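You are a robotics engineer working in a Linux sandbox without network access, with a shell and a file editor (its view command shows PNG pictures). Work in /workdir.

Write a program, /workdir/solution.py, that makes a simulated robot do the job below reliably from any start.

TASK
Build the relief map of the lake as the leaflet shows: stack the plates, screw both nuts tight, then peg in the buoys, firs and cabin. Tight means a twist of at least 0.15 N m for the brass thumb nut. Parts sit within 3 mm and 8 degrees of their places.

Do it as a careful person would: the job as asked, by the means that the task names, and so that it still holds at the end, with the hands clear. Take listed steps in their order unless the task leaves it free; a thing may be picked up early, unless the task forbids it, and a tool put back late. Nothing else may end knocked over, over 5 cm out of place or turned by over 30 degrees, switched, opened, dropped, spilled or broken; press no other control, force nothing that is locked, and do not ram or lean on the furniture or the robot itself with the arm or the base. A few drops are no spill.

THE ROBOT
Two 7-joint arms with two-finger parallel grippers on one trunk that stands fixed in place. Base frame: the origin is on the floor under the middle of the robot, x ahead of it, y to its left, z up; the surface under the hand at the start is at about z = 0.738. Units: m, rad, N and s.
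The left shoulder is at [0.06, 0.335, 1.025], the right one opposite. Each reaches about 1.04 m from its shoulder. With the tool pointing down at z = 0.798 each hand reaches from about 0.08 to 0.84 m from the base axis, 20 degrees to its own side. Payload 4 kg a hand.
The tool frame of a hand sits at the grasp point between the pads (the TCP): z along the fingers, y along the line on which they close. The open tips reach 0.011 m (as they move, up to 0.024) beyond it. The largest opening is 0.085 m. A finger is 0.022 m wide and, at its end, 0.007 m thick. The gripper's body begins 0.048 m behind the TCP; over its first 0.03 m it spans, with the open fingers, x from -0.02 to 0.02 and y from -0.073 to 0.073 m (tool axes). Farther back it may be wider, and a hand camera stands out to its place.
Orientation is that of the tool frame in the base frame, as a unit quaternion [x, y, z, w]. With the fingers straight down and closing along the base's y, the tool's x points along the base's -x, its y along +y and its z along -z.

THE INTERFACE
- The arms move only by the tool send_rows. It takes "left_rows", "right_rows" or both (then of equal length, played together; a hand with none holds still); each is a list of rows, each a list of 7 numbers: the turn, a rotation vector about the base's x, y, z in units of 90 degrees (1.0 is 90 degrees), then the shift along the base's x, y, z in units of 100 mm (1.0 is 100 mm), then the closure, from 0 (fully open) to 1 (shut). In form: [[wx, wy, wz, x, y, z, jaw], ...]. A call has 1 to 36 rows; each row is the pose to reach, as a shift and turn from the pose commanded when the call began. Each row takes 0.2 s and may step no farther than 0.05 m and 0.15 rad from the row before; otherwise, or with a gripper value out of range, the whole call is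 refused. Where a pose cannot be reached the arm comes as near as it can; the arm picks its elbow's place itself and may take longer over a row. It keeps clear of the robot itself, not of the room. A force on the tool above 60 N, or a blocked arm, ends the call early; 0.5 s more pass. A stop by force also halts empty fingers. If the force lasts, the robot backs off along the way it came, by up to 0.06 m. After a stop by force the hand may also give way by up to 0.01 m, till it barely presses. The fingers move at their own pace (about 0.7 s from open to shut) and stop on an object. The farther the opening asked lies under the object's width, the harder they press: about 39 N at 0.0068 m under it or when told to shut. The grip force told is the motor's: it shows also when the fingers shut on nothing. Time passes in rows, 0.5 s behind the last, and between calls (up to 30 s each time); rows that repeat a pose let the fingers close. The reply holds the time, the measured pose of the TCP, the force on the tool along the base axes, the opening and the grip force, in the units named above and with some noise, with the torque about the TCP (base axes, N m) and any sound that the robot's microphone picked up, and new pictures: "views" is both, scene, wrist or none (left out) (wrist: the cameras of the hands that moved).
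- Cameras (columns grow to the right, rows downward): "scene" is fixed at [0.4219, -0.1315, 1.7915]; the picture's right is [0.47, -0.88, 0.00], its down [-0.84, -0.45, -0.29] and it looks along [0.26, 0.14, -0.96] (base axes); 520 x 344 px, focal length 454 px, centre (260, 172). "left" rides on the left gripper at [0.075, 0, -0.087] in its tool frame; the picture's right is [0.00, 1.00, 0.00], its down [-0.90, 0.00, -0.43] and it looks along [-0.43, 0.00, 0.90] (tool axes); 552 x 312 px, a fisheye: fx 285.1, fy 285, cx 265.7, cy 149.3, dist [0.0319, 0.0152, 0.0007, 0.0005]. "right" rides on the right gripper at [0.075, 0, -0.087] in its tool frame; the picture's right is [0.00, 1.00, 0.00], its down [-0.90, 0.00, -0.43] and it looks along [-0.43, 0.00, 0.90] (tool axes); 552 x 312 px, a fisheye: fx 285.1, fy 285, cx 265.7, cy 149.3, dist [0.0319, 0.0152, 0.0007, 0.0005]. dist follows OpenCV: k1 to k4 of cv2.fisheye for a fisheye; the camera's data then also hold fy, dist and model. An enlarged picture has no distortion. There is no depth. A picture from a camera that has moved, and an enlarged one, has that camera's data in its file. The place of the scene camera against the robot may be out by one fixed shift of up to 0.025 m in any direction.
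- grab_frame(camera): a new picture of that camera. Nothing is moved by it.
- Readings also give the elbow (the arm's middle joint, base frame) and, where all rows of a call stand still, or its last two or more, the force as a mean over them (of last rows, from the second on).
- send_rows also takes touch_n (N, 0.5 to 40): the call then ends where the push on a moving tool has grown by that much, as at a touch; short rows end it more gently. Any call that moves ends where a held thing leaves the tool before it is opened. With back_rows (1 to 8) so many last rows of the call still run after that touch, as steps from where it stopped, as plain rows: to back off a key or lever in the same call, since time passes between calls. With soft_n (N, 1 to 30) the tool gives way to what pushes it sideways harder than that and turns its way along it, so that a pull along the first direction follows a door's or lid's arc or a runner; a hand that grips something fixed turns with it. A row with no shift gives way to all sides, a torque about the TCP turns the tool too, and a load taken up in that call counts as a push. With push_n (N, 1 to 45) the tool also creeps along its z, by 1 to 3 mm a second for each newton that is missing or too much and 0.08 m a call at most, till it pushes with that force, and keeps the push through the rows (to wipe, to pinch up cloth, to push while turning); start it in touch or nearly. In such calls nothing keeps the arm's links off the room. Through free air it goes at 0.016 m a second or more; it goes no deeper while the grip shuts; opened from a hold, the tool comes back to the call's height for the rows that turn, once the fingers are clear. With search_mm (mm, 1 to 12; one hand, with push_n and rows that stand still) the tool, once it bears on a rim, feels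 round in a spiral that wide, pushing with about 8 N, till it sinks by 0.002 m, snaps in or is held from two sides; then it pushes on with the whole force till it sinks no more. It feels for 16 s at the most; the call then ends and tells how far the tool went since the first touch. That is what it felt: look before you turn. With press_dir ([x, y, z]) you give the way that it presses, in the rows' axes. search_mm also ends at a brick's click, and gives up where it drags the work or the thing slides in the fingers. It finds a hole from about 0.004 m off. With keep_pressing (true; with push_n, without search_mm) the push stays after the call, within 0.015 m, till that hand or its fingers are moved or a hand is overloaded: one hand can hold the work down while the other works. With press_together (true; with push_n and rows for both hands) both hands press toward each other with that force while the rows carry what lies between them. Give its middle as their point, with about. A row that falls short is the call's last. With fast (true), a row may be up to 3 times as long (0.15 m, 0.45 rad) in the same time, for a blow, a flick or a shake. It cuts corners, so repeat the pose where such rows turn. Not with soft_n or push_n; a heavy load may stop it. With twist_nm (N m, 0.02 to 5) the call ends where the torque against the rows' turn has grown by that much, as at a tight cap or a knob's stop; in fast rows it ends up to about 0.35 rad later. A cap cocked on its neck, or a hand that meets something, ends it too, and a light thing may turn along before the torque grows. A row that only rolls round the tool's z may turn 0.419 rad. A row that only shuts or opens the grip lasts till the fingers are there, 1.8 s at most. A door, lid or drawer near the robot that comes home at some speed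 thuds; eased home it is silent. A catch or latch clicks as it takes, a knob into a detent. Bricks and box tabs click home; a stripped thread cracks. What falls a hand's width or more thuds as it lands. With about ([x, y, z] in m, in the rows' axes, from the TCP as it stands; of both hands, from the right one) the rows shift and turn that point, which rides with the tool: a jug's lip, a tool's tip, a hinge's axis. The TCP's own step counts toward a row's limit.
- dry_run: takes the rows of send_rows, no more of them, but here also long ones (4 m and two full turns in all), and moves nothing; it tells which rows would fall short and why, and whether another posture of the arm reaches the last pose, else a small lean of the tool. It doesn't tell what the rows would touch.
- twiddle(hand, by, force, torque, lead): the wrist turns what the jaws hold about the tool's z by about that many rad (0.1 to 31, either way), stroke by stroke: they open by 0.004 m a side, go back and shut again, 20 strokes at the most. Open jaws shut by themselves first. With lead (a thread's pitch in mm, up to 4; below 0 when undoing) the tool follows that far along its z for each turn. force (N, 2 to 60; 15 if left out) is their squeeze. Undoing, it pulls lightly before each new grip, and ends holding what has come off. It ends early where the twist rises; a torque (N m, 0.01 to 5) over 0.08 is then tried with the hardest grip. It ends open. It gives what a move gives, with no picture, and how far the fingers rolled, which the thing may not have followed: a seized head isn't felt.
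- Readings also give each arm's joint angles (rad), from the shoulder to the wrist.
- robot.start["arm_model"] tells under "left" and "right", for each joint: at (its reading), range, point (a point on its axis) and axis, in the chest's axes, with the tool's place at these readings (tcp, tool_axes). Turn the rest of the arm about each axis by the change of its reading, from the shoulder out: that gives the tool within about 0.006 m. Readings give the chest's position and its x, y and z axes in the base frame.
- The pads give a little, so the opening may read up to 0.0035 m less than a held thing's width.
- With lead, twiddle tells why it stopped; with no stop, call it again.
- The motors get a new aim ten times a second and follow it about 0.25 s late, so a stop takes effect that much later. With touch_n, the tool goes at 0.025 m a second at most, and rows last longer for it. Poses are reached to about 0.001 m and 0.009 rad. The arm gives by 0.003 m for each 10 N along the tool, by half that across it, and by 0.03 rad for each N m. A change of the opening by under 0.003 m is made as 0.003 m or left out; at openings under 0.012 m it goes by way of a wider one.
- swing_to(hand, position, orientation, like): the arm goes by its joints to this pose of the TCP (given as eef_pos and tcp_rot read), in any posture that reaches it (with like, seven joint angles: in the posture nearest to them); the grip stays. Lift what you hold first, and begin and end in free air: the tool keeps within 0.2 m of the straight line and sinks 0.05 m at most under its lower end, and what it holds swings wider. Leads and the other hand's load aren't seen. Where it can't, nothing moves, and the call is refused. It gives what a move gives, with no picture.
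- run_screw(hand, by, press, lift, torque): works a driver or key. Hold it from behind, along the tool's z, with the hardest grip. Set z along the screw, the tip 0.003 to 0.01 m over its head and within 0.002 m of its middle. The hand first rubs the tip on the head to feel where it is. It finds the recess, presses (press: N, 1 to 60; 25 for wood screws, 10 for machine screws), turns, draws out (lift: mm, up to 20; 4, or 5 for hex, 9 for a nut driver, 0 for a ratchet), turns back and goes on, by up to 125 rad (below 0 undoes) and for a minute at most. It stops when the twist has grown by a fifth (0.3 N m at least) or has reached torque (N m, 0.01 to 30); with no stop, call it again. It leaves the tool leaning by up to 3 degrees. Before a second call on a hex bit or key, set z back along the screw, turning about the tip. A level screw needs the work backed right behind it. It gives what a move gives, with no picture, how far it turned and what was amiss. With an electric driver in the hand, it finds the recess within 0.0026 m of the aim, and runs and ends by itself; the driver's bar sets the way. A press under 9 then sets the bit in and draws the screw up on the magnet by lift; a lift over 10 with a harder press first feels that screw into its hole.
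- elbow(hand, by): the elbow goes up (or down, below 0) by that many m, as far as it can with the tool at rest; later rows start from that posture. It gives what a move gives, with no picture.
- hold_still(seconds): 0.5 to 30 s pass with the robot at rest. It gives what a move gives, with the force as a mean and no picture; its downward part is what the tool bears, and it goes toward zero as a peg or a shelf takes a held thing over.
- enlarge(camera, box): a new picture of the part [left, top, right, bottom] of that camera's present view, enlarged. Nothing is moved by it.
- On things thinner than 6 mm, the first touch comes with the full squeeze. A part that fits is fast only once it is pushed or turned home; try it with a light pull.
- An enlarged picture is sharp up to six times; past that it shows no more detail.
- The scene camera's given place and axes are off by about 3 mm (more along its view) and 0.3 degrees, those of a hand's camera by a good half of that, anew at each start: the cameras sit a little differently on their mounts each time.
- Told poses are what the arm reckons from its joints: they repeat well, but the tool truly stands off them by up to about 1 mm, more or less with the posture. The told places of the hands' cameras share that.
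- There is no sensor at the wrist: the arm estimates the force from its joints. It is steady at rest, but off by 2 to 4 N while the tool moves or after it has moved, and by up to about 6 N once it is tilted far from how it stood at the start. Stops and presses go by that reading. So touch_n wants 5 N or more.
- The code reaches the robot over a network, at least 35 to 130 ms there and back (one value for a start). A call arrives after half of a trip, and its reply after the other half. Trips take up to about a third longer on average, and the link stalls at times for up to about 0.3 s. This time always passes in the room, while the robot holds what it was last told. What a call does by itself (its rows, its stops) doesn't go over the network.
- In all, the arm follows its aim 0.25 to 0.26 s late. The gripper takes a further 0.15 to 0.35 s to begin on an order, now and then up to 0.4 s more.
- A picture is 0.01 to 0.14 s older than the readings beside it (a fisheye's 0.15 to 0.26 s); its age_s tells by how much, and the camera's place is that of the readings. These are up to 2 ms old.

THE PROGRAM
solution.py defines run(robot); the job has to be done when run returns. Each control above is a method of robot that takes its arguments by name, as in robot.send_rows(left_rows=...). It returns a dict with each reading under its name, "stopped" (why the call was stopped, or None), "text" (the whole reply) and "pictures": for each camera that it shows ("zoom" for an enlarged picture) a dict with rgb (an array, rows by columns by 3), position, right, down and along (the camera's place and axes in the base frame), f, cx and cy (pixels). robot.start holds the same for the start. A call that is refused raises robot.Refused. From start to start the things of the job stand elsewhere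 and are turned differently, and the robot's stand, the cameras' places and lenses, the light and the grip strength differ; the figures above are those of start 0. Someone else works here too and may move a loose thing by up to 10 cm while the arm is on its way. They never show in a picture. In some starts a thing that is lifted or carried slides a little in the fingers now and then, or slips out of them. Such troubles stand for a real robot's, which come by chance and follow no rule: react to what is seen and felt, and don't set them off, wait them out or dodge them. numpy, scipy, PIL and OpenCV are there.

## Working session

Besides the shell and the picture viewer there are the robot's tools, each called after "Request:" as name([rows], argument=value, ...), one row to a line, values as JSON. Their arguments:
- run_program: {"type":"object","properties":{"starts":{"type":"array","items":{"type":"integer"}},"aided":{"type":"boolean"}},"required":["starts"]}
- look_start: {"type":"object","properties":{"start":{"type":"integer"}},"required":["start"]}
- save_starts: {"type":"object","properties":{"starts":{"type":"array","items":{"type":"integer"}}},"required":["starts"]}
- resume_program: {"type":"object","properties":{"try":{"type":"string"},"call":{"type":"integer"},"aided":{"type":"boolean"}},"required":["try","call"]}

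Start 0 reads:
time: 0.0
left_eef_pos: [0.4429, 0.1226, 1.0455]
left_tcp_rot: [0.0, 1.0, 0.0, 0.0]
left_wrist_force: [0.0, 0.0, 0.0]
left_ft_torque: [0.0, 0.0, 0.0]
left_gripper_width: 0.0853
left_grasp_force: 0.1
left_joint angles: [0.058, 0.38, -0.637, 1.468, 0.227, 1.368, 2.435]
left_elbow: [0.2131, 0.328, 1.4172]
right_eef_pos: [0.5125, -0.3625, 1.024]
right_tcp_rot: [-0.002, 1.0, -0.001, 0.001]
right_wrist_force: [0.0, 0.0, 0.0]
right_ft_torque: [0.0, 0.0, 0.0]
right_gripper_width: 0.0853
right_grasp_force: 0.1
right_joint angles: [0.649, 0.552, 1.19, 1.504, -0.513, 1.429, -2.578]
right_elbow: [0.2449, -0.2011, 1.38]
chest position: [0.0001, -0.0001, 1.0249]
chest axes: [[1.0, -0.0002, 0.0], [0.0002, 1.0, 0.0], [0.0, 0.0, 1.0]]
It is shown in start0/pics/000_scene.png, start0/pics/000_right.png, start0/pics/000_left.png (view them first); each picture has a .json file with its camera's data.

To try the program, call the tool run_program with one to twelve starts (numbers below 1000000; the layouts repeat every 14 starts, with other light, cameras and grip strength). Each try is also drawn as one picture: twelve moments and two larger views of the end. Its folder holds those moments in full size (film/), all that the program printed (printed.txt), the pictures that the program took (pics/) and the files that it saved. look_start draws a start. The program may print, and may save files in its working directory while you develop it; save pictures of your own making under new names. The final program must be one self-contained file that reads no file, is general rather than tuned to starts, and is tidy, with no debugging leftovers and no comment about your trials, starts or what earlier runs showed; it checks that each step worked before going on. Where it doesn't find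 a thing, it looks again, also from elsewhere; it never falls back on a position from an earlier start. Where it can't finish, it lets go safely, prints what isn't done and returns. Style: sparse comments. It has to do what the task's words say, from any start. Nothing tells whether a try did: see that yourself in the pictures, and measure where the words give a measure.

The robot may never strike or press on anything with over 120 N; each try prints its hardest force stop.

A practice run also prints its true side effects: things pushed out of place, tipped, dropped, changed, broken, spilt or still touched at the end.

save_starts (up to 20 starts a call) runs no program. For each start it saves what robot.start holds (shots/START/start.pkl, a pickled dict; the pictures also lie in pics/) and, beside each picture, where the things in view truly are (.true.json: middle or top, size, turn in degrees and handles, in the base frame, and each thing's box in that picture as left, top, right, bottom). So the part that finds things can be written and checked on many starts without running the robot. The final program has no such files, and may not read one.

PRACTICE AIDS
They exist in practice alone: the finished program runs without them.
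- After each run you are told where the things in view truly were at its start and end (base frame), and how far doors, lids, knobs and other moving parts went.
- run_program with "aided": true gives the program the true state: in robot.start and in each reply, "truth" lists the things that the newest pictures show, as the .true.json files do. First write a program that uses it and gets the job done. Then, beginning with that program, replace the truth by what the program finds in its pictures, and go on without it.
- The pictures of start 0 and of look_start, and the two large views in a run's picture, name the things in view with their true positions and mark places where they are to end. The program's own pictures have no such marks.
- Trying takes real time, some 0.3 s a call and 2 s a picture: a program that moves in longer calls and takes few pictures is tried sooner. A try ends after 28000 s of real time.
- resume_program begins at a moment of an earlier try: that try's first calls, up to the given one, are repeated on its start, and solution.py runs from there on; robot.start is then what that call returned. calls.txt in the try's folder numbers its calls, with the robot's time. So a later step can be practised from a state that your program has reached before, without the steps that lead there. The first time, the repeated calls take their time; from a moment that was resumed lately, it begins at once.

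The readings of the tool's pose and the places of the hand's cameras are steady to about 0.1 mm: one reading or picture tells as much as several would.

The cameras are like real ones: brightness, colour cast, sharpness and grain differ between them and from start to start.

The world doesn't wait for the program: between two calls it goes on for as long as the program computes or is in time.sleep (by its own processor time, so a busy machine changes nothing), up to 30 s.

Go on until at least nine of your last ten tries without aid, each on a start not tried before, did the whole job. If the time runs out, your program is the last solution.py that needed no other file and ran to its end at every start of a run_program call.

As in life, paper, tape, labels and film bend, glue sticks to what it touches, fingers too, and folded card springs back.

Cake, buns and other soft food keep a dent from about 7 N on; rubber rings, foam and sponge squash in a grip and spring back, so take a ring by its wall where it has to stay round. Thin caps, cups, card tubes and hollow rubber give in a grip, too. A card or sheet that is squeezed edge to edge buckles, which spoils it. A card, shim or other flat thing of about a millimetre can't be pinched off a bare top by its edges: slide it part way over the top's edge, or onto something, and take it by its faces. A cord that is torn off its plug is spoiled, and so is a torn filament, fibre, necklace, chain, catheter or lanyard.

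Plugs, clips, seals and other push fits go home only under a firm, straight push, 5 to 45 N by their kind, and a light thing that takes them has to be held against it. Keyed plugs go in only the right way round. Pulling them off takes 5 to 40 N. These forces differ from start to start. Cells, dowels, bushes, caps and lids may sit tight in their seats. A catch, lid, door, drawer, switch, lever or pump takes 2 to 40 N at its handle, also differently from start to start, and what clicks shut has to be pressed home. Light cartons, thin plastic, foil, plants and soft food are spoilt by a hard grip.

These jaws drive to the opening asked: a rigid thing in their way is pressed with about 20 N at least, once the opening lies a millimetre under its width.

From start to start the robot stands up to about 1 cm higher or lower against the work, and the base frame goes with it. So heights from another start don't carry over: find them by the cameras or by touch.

```bash
cd /workdir; ls -laR . | head -50; cat start0/pics/*.json; nproc; free -g; python3 -c "import cv2, numpy, scipy; print(cv2.__version__, numpy.__version__, scipy.__version__)"
```

```text
.:
total 16
drwxr-xr-x  4 agent agent 4096 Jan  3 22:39 .
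drwxr-xr-x 22 root  root  4096 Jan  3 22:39 ..
drwxr-xr-x  2 agent agent 4096 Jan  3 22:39 pics
drwxr-xr-x  3 agent agent 4096 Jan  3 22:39 start0

./pics:
total 8
drwxr-xr-x 2 agent agent 4096 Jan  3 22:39 .
drwxr-xr-x 4 agent agent 4096 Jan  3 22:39 ..

./start0:
total 12
drwxr-xr-x 3 agent agent 4096 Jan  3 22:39 .
drwxr-xr-x 4 agent agent 4096 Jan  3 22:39 ..
drwxr-xr-x 2 agent agent 4096 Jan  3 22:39 pics

./start0/pics:
total 816
drwxr-xr-x 2 agent agent   4096 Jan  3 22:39 .
drwxr-xr-x 3 agent agent   4096 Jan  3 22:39 ..
-rw-r--r-- 1 agent agent    272 Jan  1  1970 000_left.json
-rw-r--r-- 1 agent agent 277430 Jan  1  1970 000_left.png
-rw-r--r-- 1 agent agent    273 Jan  1  1970 000_right.json
-rw-r--r-- 1 agent agent 231257 Jan  1  1970 000_right.png
-rw-r--r-- 1 agent agent    198 Jan  1  1970 000_scene.json
-rw-r--r-- 1 agent agent 301764 Jan  1  1970 000_scene.png
{"position": [0.3683, 0.1229, 1.1333], "right": [-0.0001, 1.0, -0.0012], "down": [0.9035, 0.0006, 0.4287], "along": [0.4287, -0.0011, -0.9035], "f": 285.1, "cx": 265.7, "cy": 149.3, "fy": 285.0, "dist": [0.0319, 0.0152, 0.0007, 0.0005], "model": "fisheye", "age_s": 0.198}{"position": [0.4365, -0.3628, 1.1106], "right": [-0.0036, 1.0, -0.0033], "down": [0.9026, 0.0047, 0.4305], "along": [0.4305, -0.0014, -0.9026], "f": 285.1, "cx": 265.7, "cy": 149.3, "fy": 285.0, "dist": [0.0319, 0.0152, 0.0007, 0.0005], "model": "fisheye", "age_s": 0.219}{"position": [0.4219, -0.1315, 1.7915], "right": [0.4707, -0.8823, 0.0], "down": [-0.8441, -0.4503, -0.2911], "along": [0.2568, 0.137, -0.9567], "f": 454.3, "cx": 260.0, "cy": 172.0, "age_s": 0.038}2
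               total        used        free      shared  buff/cache   available
Mem:               3           0           3           0           0           3
Swap:              0           0           0
4.12.0 2.3.5 1.16.1
```

View /workdir/start0/pics/000_scene.png

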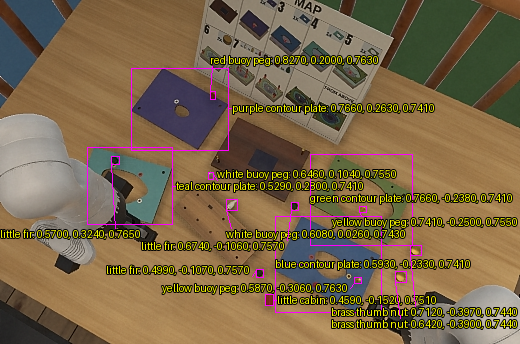

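View /workdir/start0/pics/000_right.png

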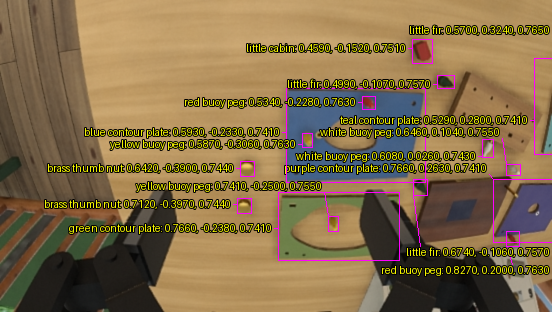

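View /workdir/start0/pics/000_left.png

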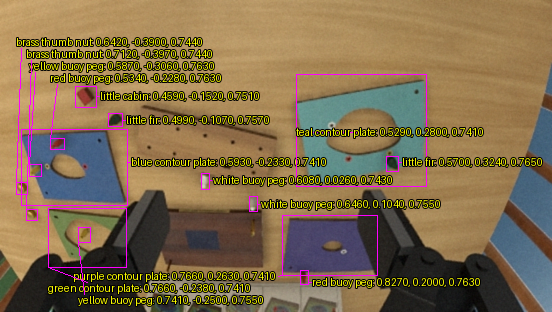

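Request:
save_starts(starts=[0,1,2,3,4,5,6,7,8,9,10,11,12,13])

```text
shots/0: start.pkl, pics/000_scene.true.json, pics/000_right.true.json, pics/000_left.true.json
shots/1: start.pkl, pics/000_scene.true.json, pics/000_right.true.json, pics/000_left.true.json
shots/2: start.pkl, pics/000_scene.true.json, pics/000_right.true.json, pics/000_left.true.json
shots/3: start.pkl, pics/000_scene.true.json, pics/000_right.true.json, pics/000_left.true.json
shots/4: start.pkl, pics/000_scene.true.json, pics/000_right.true.json, pics/000_left.true.json
shots/5: start.pkl, pics/000_scene.true.json, pics/000_right.true.json, pics/000_left.true.json
shots/6: start.pkl, pics/000_scene.true.json, pics/000_right.true.json, pics/000_left.true.json
shots/7: start.pkl, pics/000_scene.true.json, pics/000_right.true.json, pics/000_left.true.json
shots/8: start.pkl, pics/000_scene.true.json, pics/000_right.true.json, pics/000_left.true.json
shots/9: start.pkl, pics/000_scene.true.json, pics/000_right.true.json, pics/000_left.true.json
shots/10: start.pkl, pics/000_scene.true.json, pics/000_right.true.json, pics/000_left.true.json
shots/11: start.pkl, pics/000_scene.true.json, pics/000_right.true.json, pics/000_left.true.json
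shots/12: start.pkl, pics/000_scene.true.json, pics/000_right.true.json, pics/000_left.true.json
shots/13: start.pkl, pics/000_scene.true.json, pics/000_right.true.json, pics/000_left.true.json
```

Request:
look_start(start=1)

```text
time: 0.0
left_eef_pos: [0.4682, 0.2756, 1.0805]
left_tcp_rot: [0.0, 1.0, 0.0, 0.0]
left_wrist_force: [0.0, 0.0, 0.0]
left_ft_torque: [0.0, 0.0, 0.0]
left_gripper_width: 0.0852
left_grasp_force: 0.0
left_joint angles: [-0.148, 0.265, -0.374, 1.459, 0.096, 1.436, 2.916]
left_elbow: [0.1659, 0.352, 1.431]
right_eef_pos: [0.4462, -0.1096, 1.0543]
right_tcp_rot: [-0.001, 1.0, 0.0, 0.0]
right_wrist_force: [0.0, 0.0, 0.0]
right_ft_torque: [0.0, 0.0, 0.0]
right_gripper_width: 0.0852
right_grasp_force: 0.1
right_joint angles: [0.164, 0.377, -0.52, 1.417, 0.187, 1.396, 2.456]
right_elbow: [0.211, -0.3111, 1.417]
chest position: [0.0, -0.0002, 1.0249]
chest axes: [[1.0, 0.0004, 0.0], [-0.0004, 1.0, 0.0], [0.0, 0.0, 1.0]]
pictures: runs/002_start1/pics/000_scene.png, runs/002_start1/pics/000_right.png, runs/002_start1/pics/000_left.png
```

```bash
cd /workdir; ls -R shots/0; cat shots/0/pics/000_scene.true.json; echo; python3 -c "
import pickle
d=pickle.load(open('shots/0/start.pkl','rb'))
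for k,v in d.items():
    if k=='pictures':
        for c,p in v.items(): print(c,{a:(b if a!='rgb' else b.shape) for a,b in p.items()})
    else: print(k,v)
"
```

```text
shots/0:
pics
start.pkl

shots/0/pics:
000_left.json
000_left.png
000_left.true.json
000_right.json
000_right.png
000_right.true.json
000_scene.json
000_scene.png
000_scene.true.json
{"time_s": 0.0, "things": [{"name": "purple contour plate", "centre": [0.766, 0.263, 0.741], "size": [0.2, 0.14, 0.008], "yaw": -93.0, "tilt": 0, "foot_top_z": [0.737, 0.745], "handles": [[0.72, 0.255, 0.741]], "box": [131, 68, 228, 150]}, {"name": "blue contour plate", "centre": [0.593, -0.233, 0.741], "size": [0.2, 0.14, 0.008], "yaw": -89.0, "tilt": 0, "foot_top_z": [0.737, 0.745], "handles": [[0.542, -0.24, 0.741]], "box": [275, 216, 381, 312]}, {"name": "teal contour plate", "centre": [0.529, 0.28, 0.741], "size": [0.2, 0.14, 0.008], "yaw": -78.0, "tilt": 0, "foot_top_z": [0.737, 0.745], "handles": [[0.474, 0.265, 0.741]], "box": [87, 147, 172, 224]}, {"name": "green contour plate", "centre": [0.766, -0.238, 0.741], "size": [0.2, 0.14, 0.008], "yaw": -91.0, "tilt": 0, "foot_top_z": [0.737, 0.745], "handles": [[0.703, -0.237, 0.741]], "box": [310, 154, 412, 245]}, {"name": "red buoy peg", "centre": [0.827, 0.2, 0.763], "size": [0.012, 0.012, 0.034], "yaw": 18.0, "tilt": 0, "foot_top_z": [0.745, 0.78], "box": [210, 91, 215, 99]}, {"name": "red buoy peg", "centre": [0.534, -0.228, 0.763], "size": [0.012, 0.012, 0.034], "yaw": 159.0, "tilt": 0, "foot_top_z": [0.746, 0.78]}, {"name": "yellow buoy peg", "centre": [0.741, -0.25, 0.755], "size": [0.012, 0.012, 0.034], "yaw": -12.0, "tilt": 0, "foot_top_z": [0.737, 0.772], "box": [359, 206, 366, 212]}, {"name": "yellow buoy peg", "centre": [0.587, -0.306, 0.763], "size": [0.012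, 0.012, 0.034], "yaw": 55.0, "tilt": 0, "foot_top_z": [0.745, 0.78], "box": [354, 277, 361, 283]}, {"name": "white buoy peg", "centre": [0.646, 0.104, 0.755], "size": [0.012, 0.012, 0.034], "yaw": 138.0, "tilt": 0, "foot_top_z": [0.737, 0.772], "box": [208, 172, 213, 179]}, {"name": "white buoy peg", "centre": [0.608, 0.026, 0.743], "size": [0.012, 0.012, 0.034], "yaw": -106.0, "tilt": 90, "foot_top_z": [0.737, 0.75], "box": [226, 199, 237, 210]}, {"name": "little fir", "centre": [0.57, 0.324, 0.765], "size": [0.016, 0.016, 0.038], "yaw": -88.0, "tilt": 0, "foot_top_z": [0.745, 0.784], "box": [111, 156, 119, 164]}, {"name": "little fir", "centre": [0.499, -0.107, 0.757], "size": [0.016, 0.016, 0.038], "yaw": -160.0, "tilt": 0, "foot_top_z": [0.737, 0.776], "box": [256, 269, 263, 277]}, {"name": "little fir", "centre": [0.674, -0.106, 0.757], "size": [0.016, 0.016, 0.038], "yaw": -1.0, "tilt": 0, "foot_top_z": [0.737, 0.776], "box": [291, 202, 298, 210]}, {"name": "little cabin", "centre": [0.459, -0.152, 0.751], "size": [0.024, 0.018, 0.027], "yaw": 30.0, "tilt": 0, "foot_top_z": [0.737, 0.764], "box": [265, 294, 273, 305]}, {"name": "brass thumb nut", "centre": [0.712, -0.397, 0.744], "size": [0.021, 0.021, 0.014], "yaw": -166.0, "tilt": 0, "foot_top_z": [0.737, 0.751], "box": [410, 245, 421, 255]}, {"name": "brass thumb nut", "centre": [0.642, -0.39, 0.744], "size": [0.021, 0.021, 0.014], "yaw": 160.0, "tilt": 0, "foot_top_z": [0.737, 0.751], "box": [395, 271, 406, 282]}]}
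stopped None
text time: 0.0
left_eef_pos: [0.4429, 0.1226, 1.0455]
left_tcp_rot: [0.0, 1.0, 0.0, 0.0]
left_wrist_force: [0.0, 0.0, 0.0]
left_ft_torque: [0.0, 0.0, 0.0]
left_gripper_width: 0.0853
left_grasp_force: 0.1
left_joint angles: [0.058, 0.38, -0.637, 1.468, 0.227, 1.368, 2.435]
left_elbow: [0.2131, 0.328, 1.4172]
right_eef_pos: [0.5125, -0.3625, 1.024]
right_tcp_rot: [-0.002, 1.0, -0.001, 0.001]
right_wrist_force: [0.0, 0.0, 0.0]
right_ft_torque: [0.0, 0.0, 0.0]
right_gripper_width: 0.0853
right_grasp_force: 0.1
right_joint angles: [0.649, 0.552, 1.19, 1.504, -0.513, 1.429, -2.578]
right_elbow: [0.2449, -0.2011, 1.38]
chest position: [0.0001, -0.0001, 1.0249]
chest axes: [[1.0, -0.0002, 0.0], [0.0002, 1.0, 0.0], [0.0, 0.0, 1.0]]
time 0.0
left_eef_pos [0.4429, 0.1226, 1.0455]
left_tcp_rot [0.0, 1.0, 0.0, 0.0]
left_wrist_force [0.0, 0.0, 0.0]
left_ft_torque [0.0, 0.0, 0.0]
left_gripper_width 0.0853
left_grasp_force 0.1
left_joint angles [0.058, 0.38, -0.637, 1.468, 0.227, 1.368, 2.435]
left_elbow [0.2131, 0.328, 1.4172]
right_eef_pos [0.5125, -0.3625, 1.024]
right_tcp_rot [-0.002, 1.0, -0.001, 0.001]
right_wrist_force [0.0, 0.0, 0.0]
right_ft_torque [0.0, 0.0, 0.0]
right_gripper_width 0.0853
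right_grasp_force 0.1
right_joint angles [0.649, 0.552, 1.19, 1.504, -0.513, 1.429, -2.578]
right_elbow [0.2449, -0.2011, 1.38]
chest position [0.0001, -0.0001, 1.0249]
chest axes [[1.0, -0.0002, 0.0], [0.0002, 1.0, 0.0], [0.0, 0.0, 1.0]]
scene {'position': array([ 0.4219, -0.1315,  1.7915]), 'right': array([ 0.4707, -0.8823,  0.    ]), 'down': array([-0.8441, -0.4503, -0.2911]), 'along': array([ 0.2568,  0.137 , -0.9567]), 'f': 454.3, 'cx': 260.0, 'cy': 172.0, 'age_s': 0.038, 'rgb': (344, 520, 3)}
right {'position': array([ 0.4365, -0.3628,  1.1106]), 'right': array([-0.0036,  1.    , -0.0033]), 'down': array([0.9026, 0.0047, 0.4305]), 'along': array([ 0.4305, -0.0014, -0.9026]), 'f': 285.1, 'cx': 265.7, 'cy': 149.3, 'fy': 285.0, 'dist': array([0.0319, 0.0152, 0.0007, 0.0005]), 'model': 'fisheye', 'age_s': 0.219, 'rgb': (312, 552, 3)}
left {'position': array([0.3683, 0.1229, 1.1333]), 'right': array([-1.0e-04,  1.0e+00, -1.2e-03]), 'down': array([9.035e-01, 6.000e-04, 4.287e-01]), 'along': array([ 0.4287, -0.0011, -0.9035]), 'f': 285.1, 'cx': 265.7, 'cy': 149.3, 'fy': 285.0, 'dist': array([0.0319, 0.0152, 0.0007, 0.0005]), 'model': 'fisheye', 'age_s': 0.198, 'rgb': (312, 552, 3)}
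arm_model {'left': {'at': [0.0576, 0.38048, -0.63739, 1.46747, 0.22742, 1.36816, 2.43561], 'range': [[-3.05433, 3.05433], [-2.19911, 2.19911], [-3.05433, 3.05433], [0.03491, 2.53073], [-3.05433, 3.05433], [-2.04204, 2.04204], [-3.05433, 3.05433]], 'point': [[0.06, 0.33, -0.1284], [0.0603, 0.3354, 0.0], [0.1387, 0.3372, 0.1953], [0.2129, 0.3278, 0.3921], [0.3644, 0.1904, 0.3516], [0.4432, 0.1229, 0.3303], [0.443, 0.1227, 0.1628]], 'axis': [[0.0, 0.0, -1.0], [0.0576, 0.9983, 0.0], [0.3707, -0.0214, 0.9285], [0.5979, 0.7705, -0.221], [0.7451, -0.6359, -0.2011], [0.6491, 0.7607, -0.0001], [0.0, -0.0001, -1.0]], 'slides': [False, False, False, False, False, False, False], 'tcp': [0.443, 0.1227, 0.0208], 'tool_axes': [[-1.0, 0.0004, 0.0], [0.0004, 1.0, -0.0001], [0.0, -0.0001, -1.0]]}, 'right': {'at': [0.64856, 0.55205, 1.19049, 1.5043, -0.51278, 1.42977, -2.57803], 'range': [[-3.05433, 3.05433], [-2.19911, 2.19911], [-3.05433, 3.05433], [0.03491, 2.53073], [-3.05433, 3.05433], [-2.04204, 2.04204], [-3.05433, 3.05433]], 'point': [[0.06, -0.33, -0.1284], [0.0632, -0.3343, 0.0], [0.155, -0.2727, 0.1791], [0.2455, -0.2011, 0.3551], [0.423, -0.306, 0.3233], [0.5119, -0.3617, 0.3088], [0.5123, -0.362, 0.1413]], 'axis': [[0.0, 0.0, 1.0], [-0.6041, 0.7969, 0.0], [-0.418, -0.3168, -0.8514], [0.4059, 0.7734, -0.487], [-0.8387, 0.5269, 0.1377], [0.5318, 0.8469, -0.0012], [-0.0019, 0.0026, 1.0]], 'slides': [False, False, False, False, False, False, False], 'tcp': [0.5126, -0.3623, -0.0007], 'tool_axes': [[-1.0, -0.0029, -0.0019], [-0.0029, 1.0, -0.0026], [0.0019, -0.0026, -1.0]]}}
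```

```bash
cd /workdir; mkdir -p tmp; python3 -c "
import pickle,cv2,numpy as np
ims=[]
for s in range(14):
    d=pickle.load(open(f'shots/{s}/start.pkl','rb'))
    ims.append(d['pictures']['scene']['rgb'][...,::-1])
cv2.imwrite('tmp/s0.png',cv2.resize(ims[0],None,fx=3,fy=3,interpolation=cv2.INTER_CUBIC))
ims+= [ims[0]*0]
cv2.imwrite('tmp/all.png',np.vstack([np.hstack(ims[i*3:i*3+3]) for i in range(5)]))
"
```

```text
(no output)
```

View /workdir/tmp/s0.png

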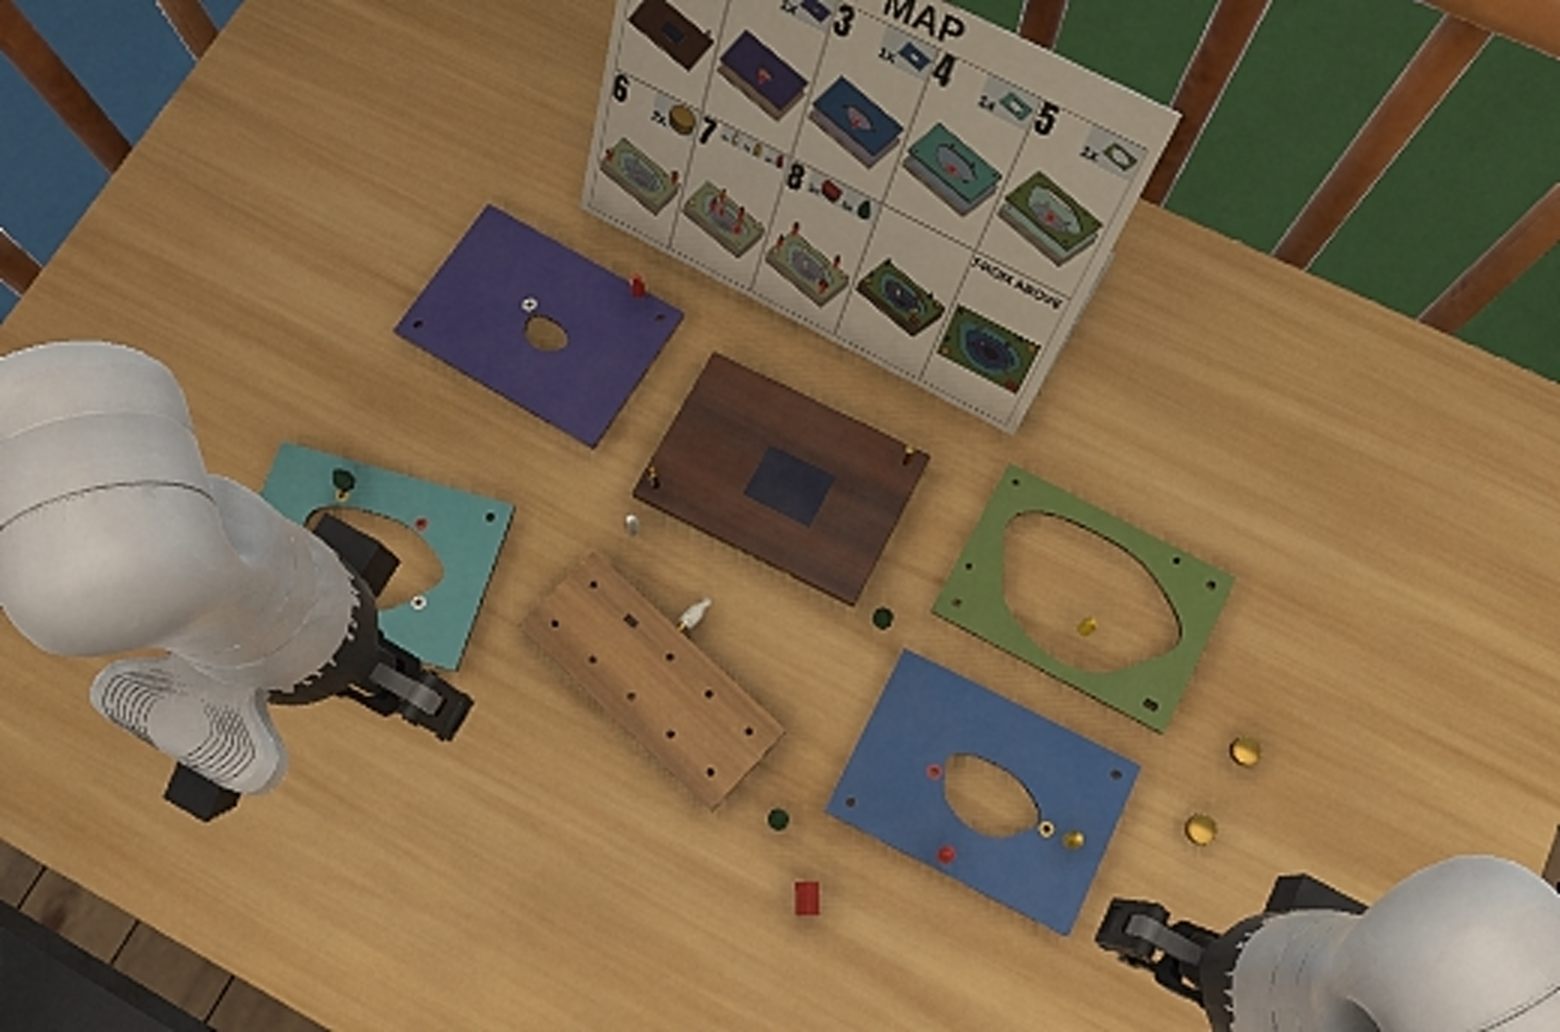

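View /workdir/tmp/all.png

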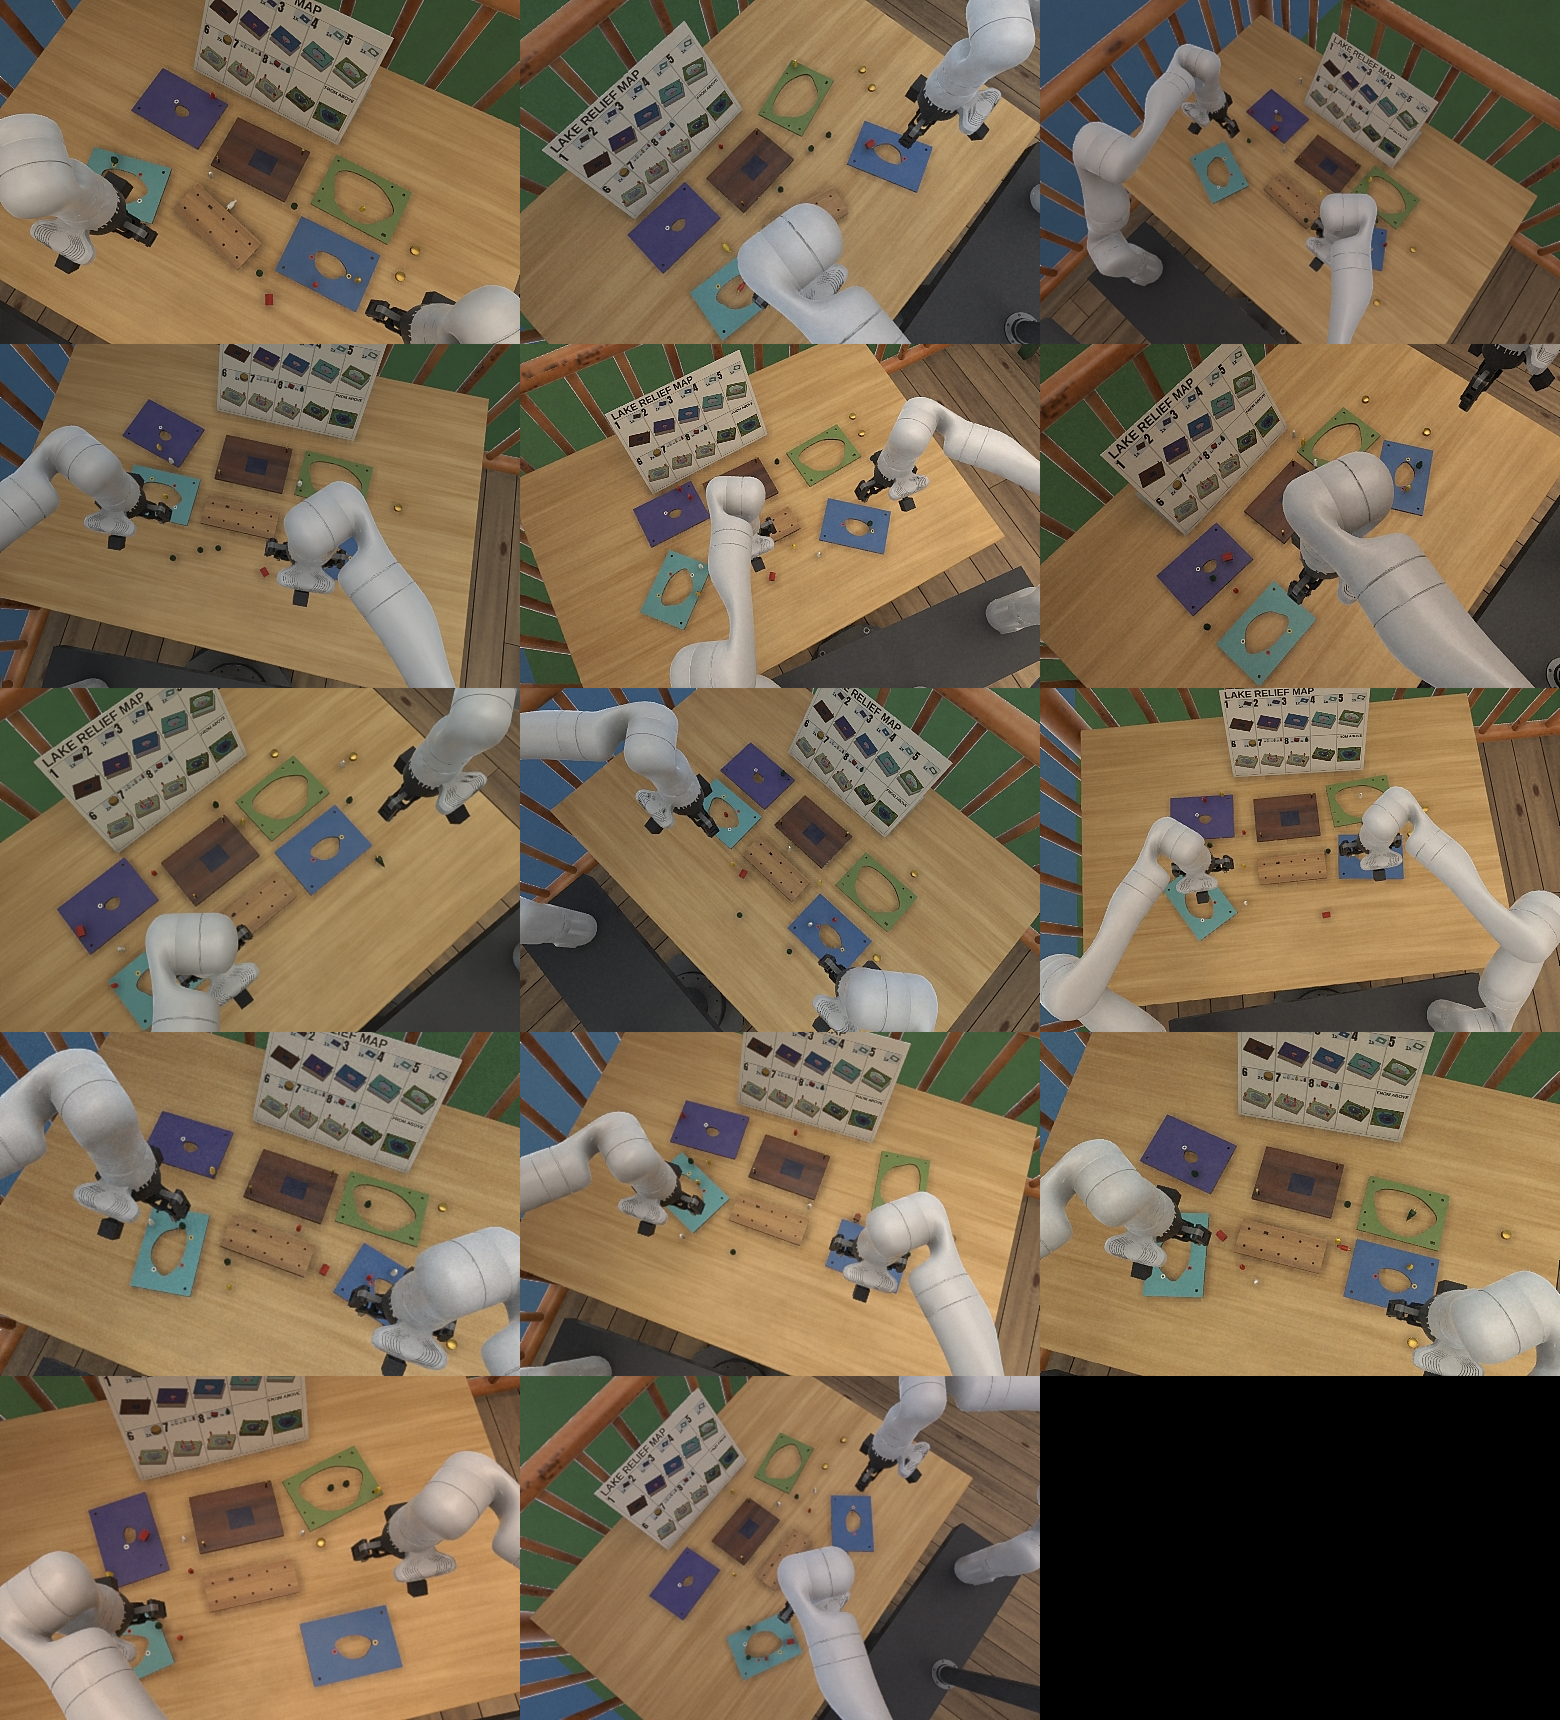

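```bash
cd /workdir; cat > tmp/truth.py <<'E'
import json,numpy as np
def truth(s):
    out=[]
    for c in ['scene','left','right']:
        for t in json.load(open(f'/workdir/shots/{s}/pics/000_{c}.true.json'))['things']:
            if not any(o['name']==t['name'] and o['centre']==t['centre'] for o in out): out.append(t)
    return out
if __name__=='__main__':
  for s in range(14):
    T=truth(s)
    print('---',s,len(T))
    print('; '.join(f"{t['name'].replace(' contour plate','P').replace(' buoy peg','').replace('little ','').replace('brass thumb ','')} {t['centre'][0]:.3f},{t['centre'][1]:.3f},{t['foot_top_z'][0]:.3f}"+(f" y{t['yaw']:.0f}" if 'plate' in t['name'] or 'cabin' in t['name'] else '')+(f" TILT{t['tilt']}" if t['tilt'] else '') for t in T))
E
python3 tmp/truth.py
cat > solution.py <<'E'
import numpy as np, cv2, pickle
def run(robot):
    print([m for m in dir(robot) if not m.startswith('_')])
    S=robot.start['pictures']['scene']
    def pix(p):
        d=np.array(p)-S['position']
        z=d@S['along']
        return S['cx']+S['f']*(d@S['right'])/z, S['cy']+S['f']*(d@S['down'])/z
    boxes=[[190,0,400,150],[195,10,295,90],[250,40,350,140],[295,80,365,140],[120,60,240,160],[200,105,320,210],[300,145,420,250],[265,205,390,320],[165,175,275,280],[385,235,430,290]]
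    for b in boxes:
        r=robot.enlarge(camera='scene',box=b)
        print(r['text'], {k:(v if k!='rgb' else v.shape) for k,v in r['pictures']['zoom'].items()})
    r=robot.enlarge(camera='left',box=[280,60,440,200])
    print(r['text'], {k:(v if k!='rgb' else v.shape) for k,v in r['pictures']['zoom'].items()})
    r=robot.enlarge(camera='left',box=[180,160,230,200])
    print(r['text'], {k:(v if k!='rgb' else v.shape) for k,v in r['pictures']['zoom'].items()})
    r=robot.enlarge(camera='right',box=[220,150,270,220])
    print(r['text'], {k:(v if k!='rgb' else v.shape) for k,v in r['pictures']['zoom'].items()})
    r=robot.enlarge(camera='right',box=[0,0,552,312])
    print(r['text'], {k:(v if k!='rgb' else v.shape) for k,v in r['pictures']['zoom'].items()})
E
```

```text
--- 0 16
purpleP 0.766,0.263,0.737 y-93; blueP 0.593,-0.233,0.737 y-89; tealP 0.529,0.280,0.737 y-78; greenP 0.766,-0.238,0.737 y-91; red 0.827,0.200,0.745; red 0.534,-0.228,0.746; yellow 0.741,-0.250,0.737; yellow 0.587,-0.306,0.745; white 0.646,0.104,0.737; white 0.608,0.026,0.737 TILT90; fir 0.570,0.324,0.745; fir 0.499,-0.107,0.737; fir 0.674,-0.106,0.737; cabin 0.459,-0.152,0.737 y30; nut 0.712,-0.397,0.737; nut 0.642,-0.390,0.737
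--- 1 16
purpleP 0.773,0.362,0.742 y-94; blueP 0.455,-0.160,0.742 y17; tealP 0.536,0.373,0.742 y-102; greenP 0.766,-0.132,0.742 y-79; red 0.827,0.122,0.742; red 0.537,0.364,0.740 TILT90; yellow 0.631,0.316,0.740 TILT90; yellow 0.831,-0.205,0.750; white 0.573,0.243,0.741 TILT90; white 0.581,0.303,0.750; fir 0.623,0.109,0.742; fir 0.621,-0.097,0.742; fir 0.633,-0.034,0.742; cabin 0.516,-0.143,0.750 y-106; nut 0.674,-0.325,0.742; nut 0.617,-0.295,0.742
--- 2 16
purpleP 0.765,0.380,0.744 y-93; blueP 0.558,-0.143,0.744 y-62; tealP 0.456,0.390,0.744 y-112; greenP 0.762,-0.125,0.744 y-92; red 0.708,0.457,0.752; red 0.616,-0.222,0.752; yellow 0.770,-0.048,0.752; yellow 0.624,0.058,0.744; white 0.668,0.261,0.744; white 0.935,0.406,0.744; fir 0.672,-0.147,0.743 TILT90; fir 0.515,0.033,0.751; fir 0.614,0.387,0.744; cabin 0.709,0.343,0.752 y-6; nut 0.668,-0.303,0.744; nut 0.453,-0.309,0.744
--- 3 16
purpleP 0.803,0.321,0.738 y-110; blueP 0.529,-0.215,0.738 y-90; tealP 0.612,0.286,0.738 y-93; greenP 0.739,-0.197,0.738 y-96; red 0.460,-0.202,0.746; red 0.628,-0.133,0.738; yellow 0.607,0.267,0.738; yellow 0.747,0.316,0.746; white 0.707,-0.100,0.746; white 0.712,0.273,0.746; fir 0.440,0.207,0.738; fir 0.488,0.091,0.738; fir 0.475,0.138,0.738; cabin 0.445,-0.045,0.738 y41; nut 0.690,-0.385,0.738; nut 0.570,-0.350,0.738
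--- 4 16
purpleP 0.734,0.444,0.734 y-84; blueP 0.473,-0.063,0.734 y-126; tealP 0.505,0.508,0.734 y-44; greenP 0.732,-0.077,0.734 y-81; red 0.754,0.373,0.742; red 0.794,0.394,0.742; yellow 0.463,0.453,0.742; yellow 0.485,0.139,0.734; white 0.431,0.079,0.734; white 0.535,0.418,0.742; fir 0.458,-0.103,0.742; fir 0.766,0.074,0.734; fir 0.655,-0.215,0.734; cabin 0.425,0.236,0.734 y149; nut 0.823,-0.227,0.734; nut 0.754,-0.225,0.734
--- 5 16
purpleP 0.750,0.365,0.734 y-93; blueP 0.527,-0.169,0.734 y-63; tealP 0.527,0.376,0.734 y90; greenP 0.723,-0.135,0.734 y-92; red 0.539,0.226,0.734; red 0.648,0.356,0.734; yellow 0.493,-0.139,0.742; yellow 0.795,-0.062,0.742; white 0.834,-0.067,0.734; white 0.727,-0.035,0.742; fir 0.640,0.463,0.734; fir 0.511,-0.218,0.742; fir 0.711,0.372,0.742; cabin 0.720,0.310,0.742 y-123; nut 0.758,-0.300,0.734; nut 0.558,-0.327,0.734
--- 6 16
purpleP 0.773,0.389,0.746 y-87; blueP 0.565,-0.111,0.746 y-89; tealP 0.556,0.382,0.746 y-87; greenP 0.735,-0.117,0.746 y-87; red 0.601,0.473,0.754; red 0.766,0.257,0.746; yellow 0.393,0.254,0.746; white 0.709,-0.292,0.746; white 0.662,0.418,0.746; fir 0.820,0.033,0.746; fir 0.455,-0.201,0.737 TILT105; fir 0.623,-0.244,0.746; cabin 0.751,0.470,0.754 y166; nut 0.845,-0.176,0.746; nut 0.712,-0.334,0.746; peg board 0.548,0.122,0.746
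--- 7 16
purpleP 0.763,0.337,0.741 y-87; blueP 0.569,-0.178,0.741 y-88; tealP 0.597,0.315,0.741 y-86; greenP 0.760,-0.185,0.741 y-87; red 0.607,-0.159,0.749; red 0.597,0.300,0.741; yellow 0.504,0.166,0.741; yellow 0.655,-0.053,0.741; white 0.662,0.084,0.741; white 0.547,-0.119,0.749; fir 0.821,0.278,0.749; fir 0.452,-0.133,0.741; fir 0.419,0.041,0.741; cabin 0.509,0.124,0.741 y-163; nut 0.882,-0.229,0.741; nut 0.620,-0.316,0.741
--- 8 16
purpleP 0.761,0.300,0.743 y-95; blueP 0.558,-0.206,0.743 y81; tealP 0.499,0.336,0.743 y-151; greenP 0.743,-0.207,0.743 y-88; red 0.812,0.284,0.751; red 0.690,0.175,0.743; yellow 0.822,0.227,0.751; yellow 0.584,0.189,0.743; white 0.756,-0.207,0.743; white 0.469,0.195,0.743; fir 0.594,-0.077,0.743; fir 0.598,-0.190,0.751; fir 0.666,0.284,0.743; cabin 0.398,-0.040,0.743 y92; nut 0.612,-0.344,0.743; nut 0.686,-0.404,0.743
--- 9 16
purpleP 0.750,0.392,0.731 y-88; blueP 0.568,-0.187,0.731 y-103; tealP 0.479,0.311,0.731 y-169; greenP 0.760,-0.122,0.731 y-88; red 0.577,-0.138,0.739; red 0.634,0.049,0.731; yellow 0.445,0.149,0.731; yellow 0.695,0.297,0.739; white 0.609,-0.187,0.739; white 0.519,0.378,0.739; fir 0.538,0.307,0.739; fir 0.498,0.175,0.731; fir 0.753,-0.086,0.731; cabin 0.560,-0.038,0.731 y174; nut 0.814,-0.258,0.731; nut 0.506,-0.348,0.731
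--- 10 16
purpleP 0.786,0.292,0.746 y-88; blueP 0.572,-0.250,0.746 y-93; tealP 0.585,0.283,0.746 y-116; greenP 0.787,-0.286,0.746 y-175; red 0.795,0.377,0.754; red 0.851,0.047,0.746; yellow 0.685,0.256,0.746; yellow 0.616,0.259,0.754; white 0.650,-0.057,0.746; white 0.460,0.245,0.746; fir 0.670,0.303,0.754; fir 0.604,-0.345,0.754; fir 0.464,0.101,0.746; cabin 0.661,-0.192,0.745 y170 TILT86; nut 0.689,-0.453,0.746; nut 0.555,-0.396,0.746
--- 11 16
purpleP 0.741,0.312,0.734 y-100; blueP 0.571,-0.248,0.734 y-89; tealP 0.492,0.258,0.734 y-166; greenP 0.732,-0.241,0.734 y-90; red 0.611,-0.122,0.733 TILT90; red 0.503,0.096,0.734; yellow 0.621,-0.103,0.734; yellow 0.605,-0.280,0.742; white 0.478,0.054,0.734; white 0.578,0.314,0.742; fir 0.690,0.275,0.742; fir 0.732,-0.260,0.727 TILT105; fir 0.716,-0.105,0.734; cabin 0.561,0.165,0.734 y-119; nut 0.442,-0.324,0.734; nut 0.743,-0.489,0.734
--- 12 16
purpleP 0.716,0.424,0.750 y8; blueP 0.382,-0.028,0.750 y-89; tealP 0.465,0.474,0.750 y-77; greenP 0.750,-0.072,0.750 y-73; red 0.470,0.339,0.750; red 0.613,0.292,0.750; yellow 0.639,0.472,0.758; yellow 0.717,-0.170,0.758; white 0.651,0.024,0.750; white 0.690,0.295,0.750; fir 0.505,0.381,0.758; fir 0.748,-0.066,0.750; fir 0.751,-0.105,0.750; cabin 0.714,0.384,0.758 y-39; nut 0.704,-0.304,0.750; nut 0.623,-0.015,0.750
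--- 13 16
purpleP 0.767,0.299,0.748 y-85; blueP 0.462,-0.214,0.748 y-52; tealP 0.440,0.287,0.748 y63; greenP 0.786,-0.246,0.748 y-79; red 0.408,0.312,0.756; red 0.601,-0.154,0.748; yellow 0.852,-0.040,0.748; yellow 0.656,0.177,0.748; white 0.632,-0.225,0.748; white 0.698,-0.104,0.748; fir 0.454,0.345,0.756; fir 0.668,-0.168,0.748; fir 0.511,0.277,0.756; cabin 0.382,0.227,0.756 y-133; nut 0.675,-0.453,0.748; nut 0.663,-0.326,0.748
```

Request:
run_program(starts=[0], aided=true)

```text
start 0: the program ran to its end; ended at 1 s after 14 calls; force stops 0; side effects: none; picture: runs/003_start0/film.png
truly, at the start (base frame, m): purple contour plate middle [0.766, 0.263, 0.741], turned -93.0 degrees; blue contour plate middle [0.593, -0.233, 0.741], turned -89.0 degrees; teal contour plate middle [0.529, 0.28, 0.741], turned -78.0 degrees; green contour plate middle [0.766, -0.238, 0.741], turned -91.0 degrees; red buoy peg middle [0.827, 0.2, 0.763], turned 18.0 degrees; red buoy peg middle [0.534, -0.228, 0.763], turned 159.0 degrees; yellow buoy peg middle [0.741, -0.25, 0.755], turned -12.0 degrees; yellow buoy peg middle [0.587, -0.306, 0.763], turned 55.0 degrees; white buoy peg middle [0.646, 0.104, 0.755], turned 138.0 degrees; white buoy peg middle [0.608, 0.026, 0.743], turned -106.0 degrees; little fir middle [0.57, 0.324, 0.765], turned -88.0 degrees; little fir middle [0.499, -0.107, 0.757], turned -160.0 degrees; little fir middle [0.674, -0.106, 0.757], turned -1.0 degrees; little cabin middle [0.459, -0.152, 0.751], turned 30.0 degrees; brass thumb nut middle [0.712, -0.397, 0.744], turned -166.0 degrees; brass thumb nut middle [0.642, -0.39, 0.744], turned 160.0 degrees
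truly, at the end (base frame, m): purple contour plate middle [0.766, 0.263, 0.741], turned -93.0 degrees; blue contour plate middle [0.593, -0.233, 0.741], turned -89.0 degrees; teal contour plate middle [0.529, 0.28, 0.741], turned -78.0 degrees; green contour plate middle [0.766, -0.238, 0.741], turned -91.0 degrees; red buoy peg middle [0.827, 0.2, 0.763], turned 18.0 degrees; red buoy peg middle [0.534, -0.228, 0.763], turned 159.0 degrees; yellow buoy peg middle [0.741, -0.25, 0.755], turned -12.0 degrees; yellow buoy peg middle [0.587, -0.306, 0.763], turned 55.0 degrees; white buoy peg middle [0.646, 0.104, 0.755], turned 138.0 degrees; white buoy peg middle [0.608, 0.026, 0.743], turned -106.0 degrees; little fir middle [0.57, 0.324, 0.765], turned -88.0 degrees; little fir middle [0.499, -0.107, 0.757], turned -160.0 degrees; little fir middle [0.674, -0.106, 0.757], turned -1.0 degrees; little cabin middle [0.459, -0.152, 0.751], turned 30.0 degrees; brass thumb nut middle [0.712, -0.397, 0.744], turned -166.0 degrees; brass thumb nut middle [0.642, -0.39, 0.744], turned 160.0 degrees
'cy': 219.5, 'age_s': 0.053, 'rgb': (344, 520, 3)}
3.28 times; it has an f, cx and cy of its own {'position': array([ 0.4219, -0.1315,  1.7915]), 'right': array([ 0.4707, -0.8823,  0.    ]), 'down': array([-0.8441, -0.4503, -0.2911]), 'along': array([ 0.2568,  0.137 , -0.9567]), 'f': 1488.4, 'cx': -67.6, 'cy': 88.5, 'age_s': 0.053, 'rgb': (344, 520, 3)}
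2.99 times; it has an f, cx and cy of its own {'position': array([ 0.4219, -0.1315,  1.7915]), 'right': array([ 0.4707, -0.8823,  0.    ]), 'down': array([-0.8441, -0.4503, -0.2911]), 'along': array([ 0.2568,  0.137 , -0.9567]), 'f': 1359.0, 'cx': 58.1, 'cy': -98.7, 'age_s': 0.052, 'rgb': (344, 520, 3)}
3.28 times; it has an f, cx and cy of its own {'position': array([ 0.4219, -0.1315,  1.7915]), 'right': array([ 0.4707, -0.8823,  0.    ]), 'down': array([-0.8441, -0.4503, -0.2911]), 'along': array([ 0.2568,  0.137 , -0.9567]), 'f': 1488.4, 'cx': 391.0, 'cy': -9.8, 'age_s': 0.052, 'rgb': (344, 520, 3)}
6.25 times; it has an f, cx and cy of its own {'position': array([ 0.4219, -0.1315,  1.7915]), 'right': array([ 0.4707, -0.8823,  0.    ]), 'down': array([-0.8441, -0.4503, -0.2911]), 'along': array([ 0.2568,  0.137 , -0.9567]), 'f': 2841.6, 'cx': -662.5, 'cy': -394.0, 'age_s': 0.042, 'rgb': (344, 520, 3)}
2.92 times; it has an f, cx and cy of its own {'position': array([0.3683, 0.123 , 1.1333]), 'right': array([-4.0e-04,  1.0e+00, -1.2e-03]), 'down': array([9.035e-01, 9.000e-04, 4.286e-01]), 'along': array([ 0.4286, -0.001 , -0.9035]), 'f': 833.7, 'cx': -42.0, 'cy': 343.6, 'age_s': 0.192, 'rgb': (552, 552, 3)}
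7.22 times; it has an f, cx and cy of its own {'position': array([0.3683, 0.123 , 1.1333]), 'right': array([-4.0e-04,  1.0e+00, -1.2e-03]), 'down': array([9.035e-01, 9.000e-04, 4.286e-01]), 'along': array([ 0.4286, -0.001 , -0.9035]), 'f': 2059.2, 'cx': 726.6, 'cy': 47.2, 'age_s': 0.191, 'rgb': (552, 552, 3)}
7.22 times; it has an f, cx and cy of its own {'position': array([ 0.4366, -0.3628,  1.1107]), 'right': array([-0.0039,  1.    , -0.0033]), 'down': array([0.9026, 0.0049, 0.4305]), 'along': array([ 0.4305, -0.0013, -0.9026]), 'f': 2059.2, 'cx': 429.4, 'cy': 11.3, 'age_s': 0.212, 'rgb': (552, 552, 3)}
0.62 times; it has an f, cx and cy of its own {'position': array([ 0.4366, -0.3628,  1.1106]), 'right': array([-0.0039,  1.    , -0.0033]), 'down': array([0.9026, 0.0049, 0.4305]), 'along': array([ 0.4305, -0.0013, -0.9026]), 'f': 177.8, 'cx': 256.6, 'cy': 267.0, 'age_s': 0.211, 'rgb': (552, 552, 3)}
```

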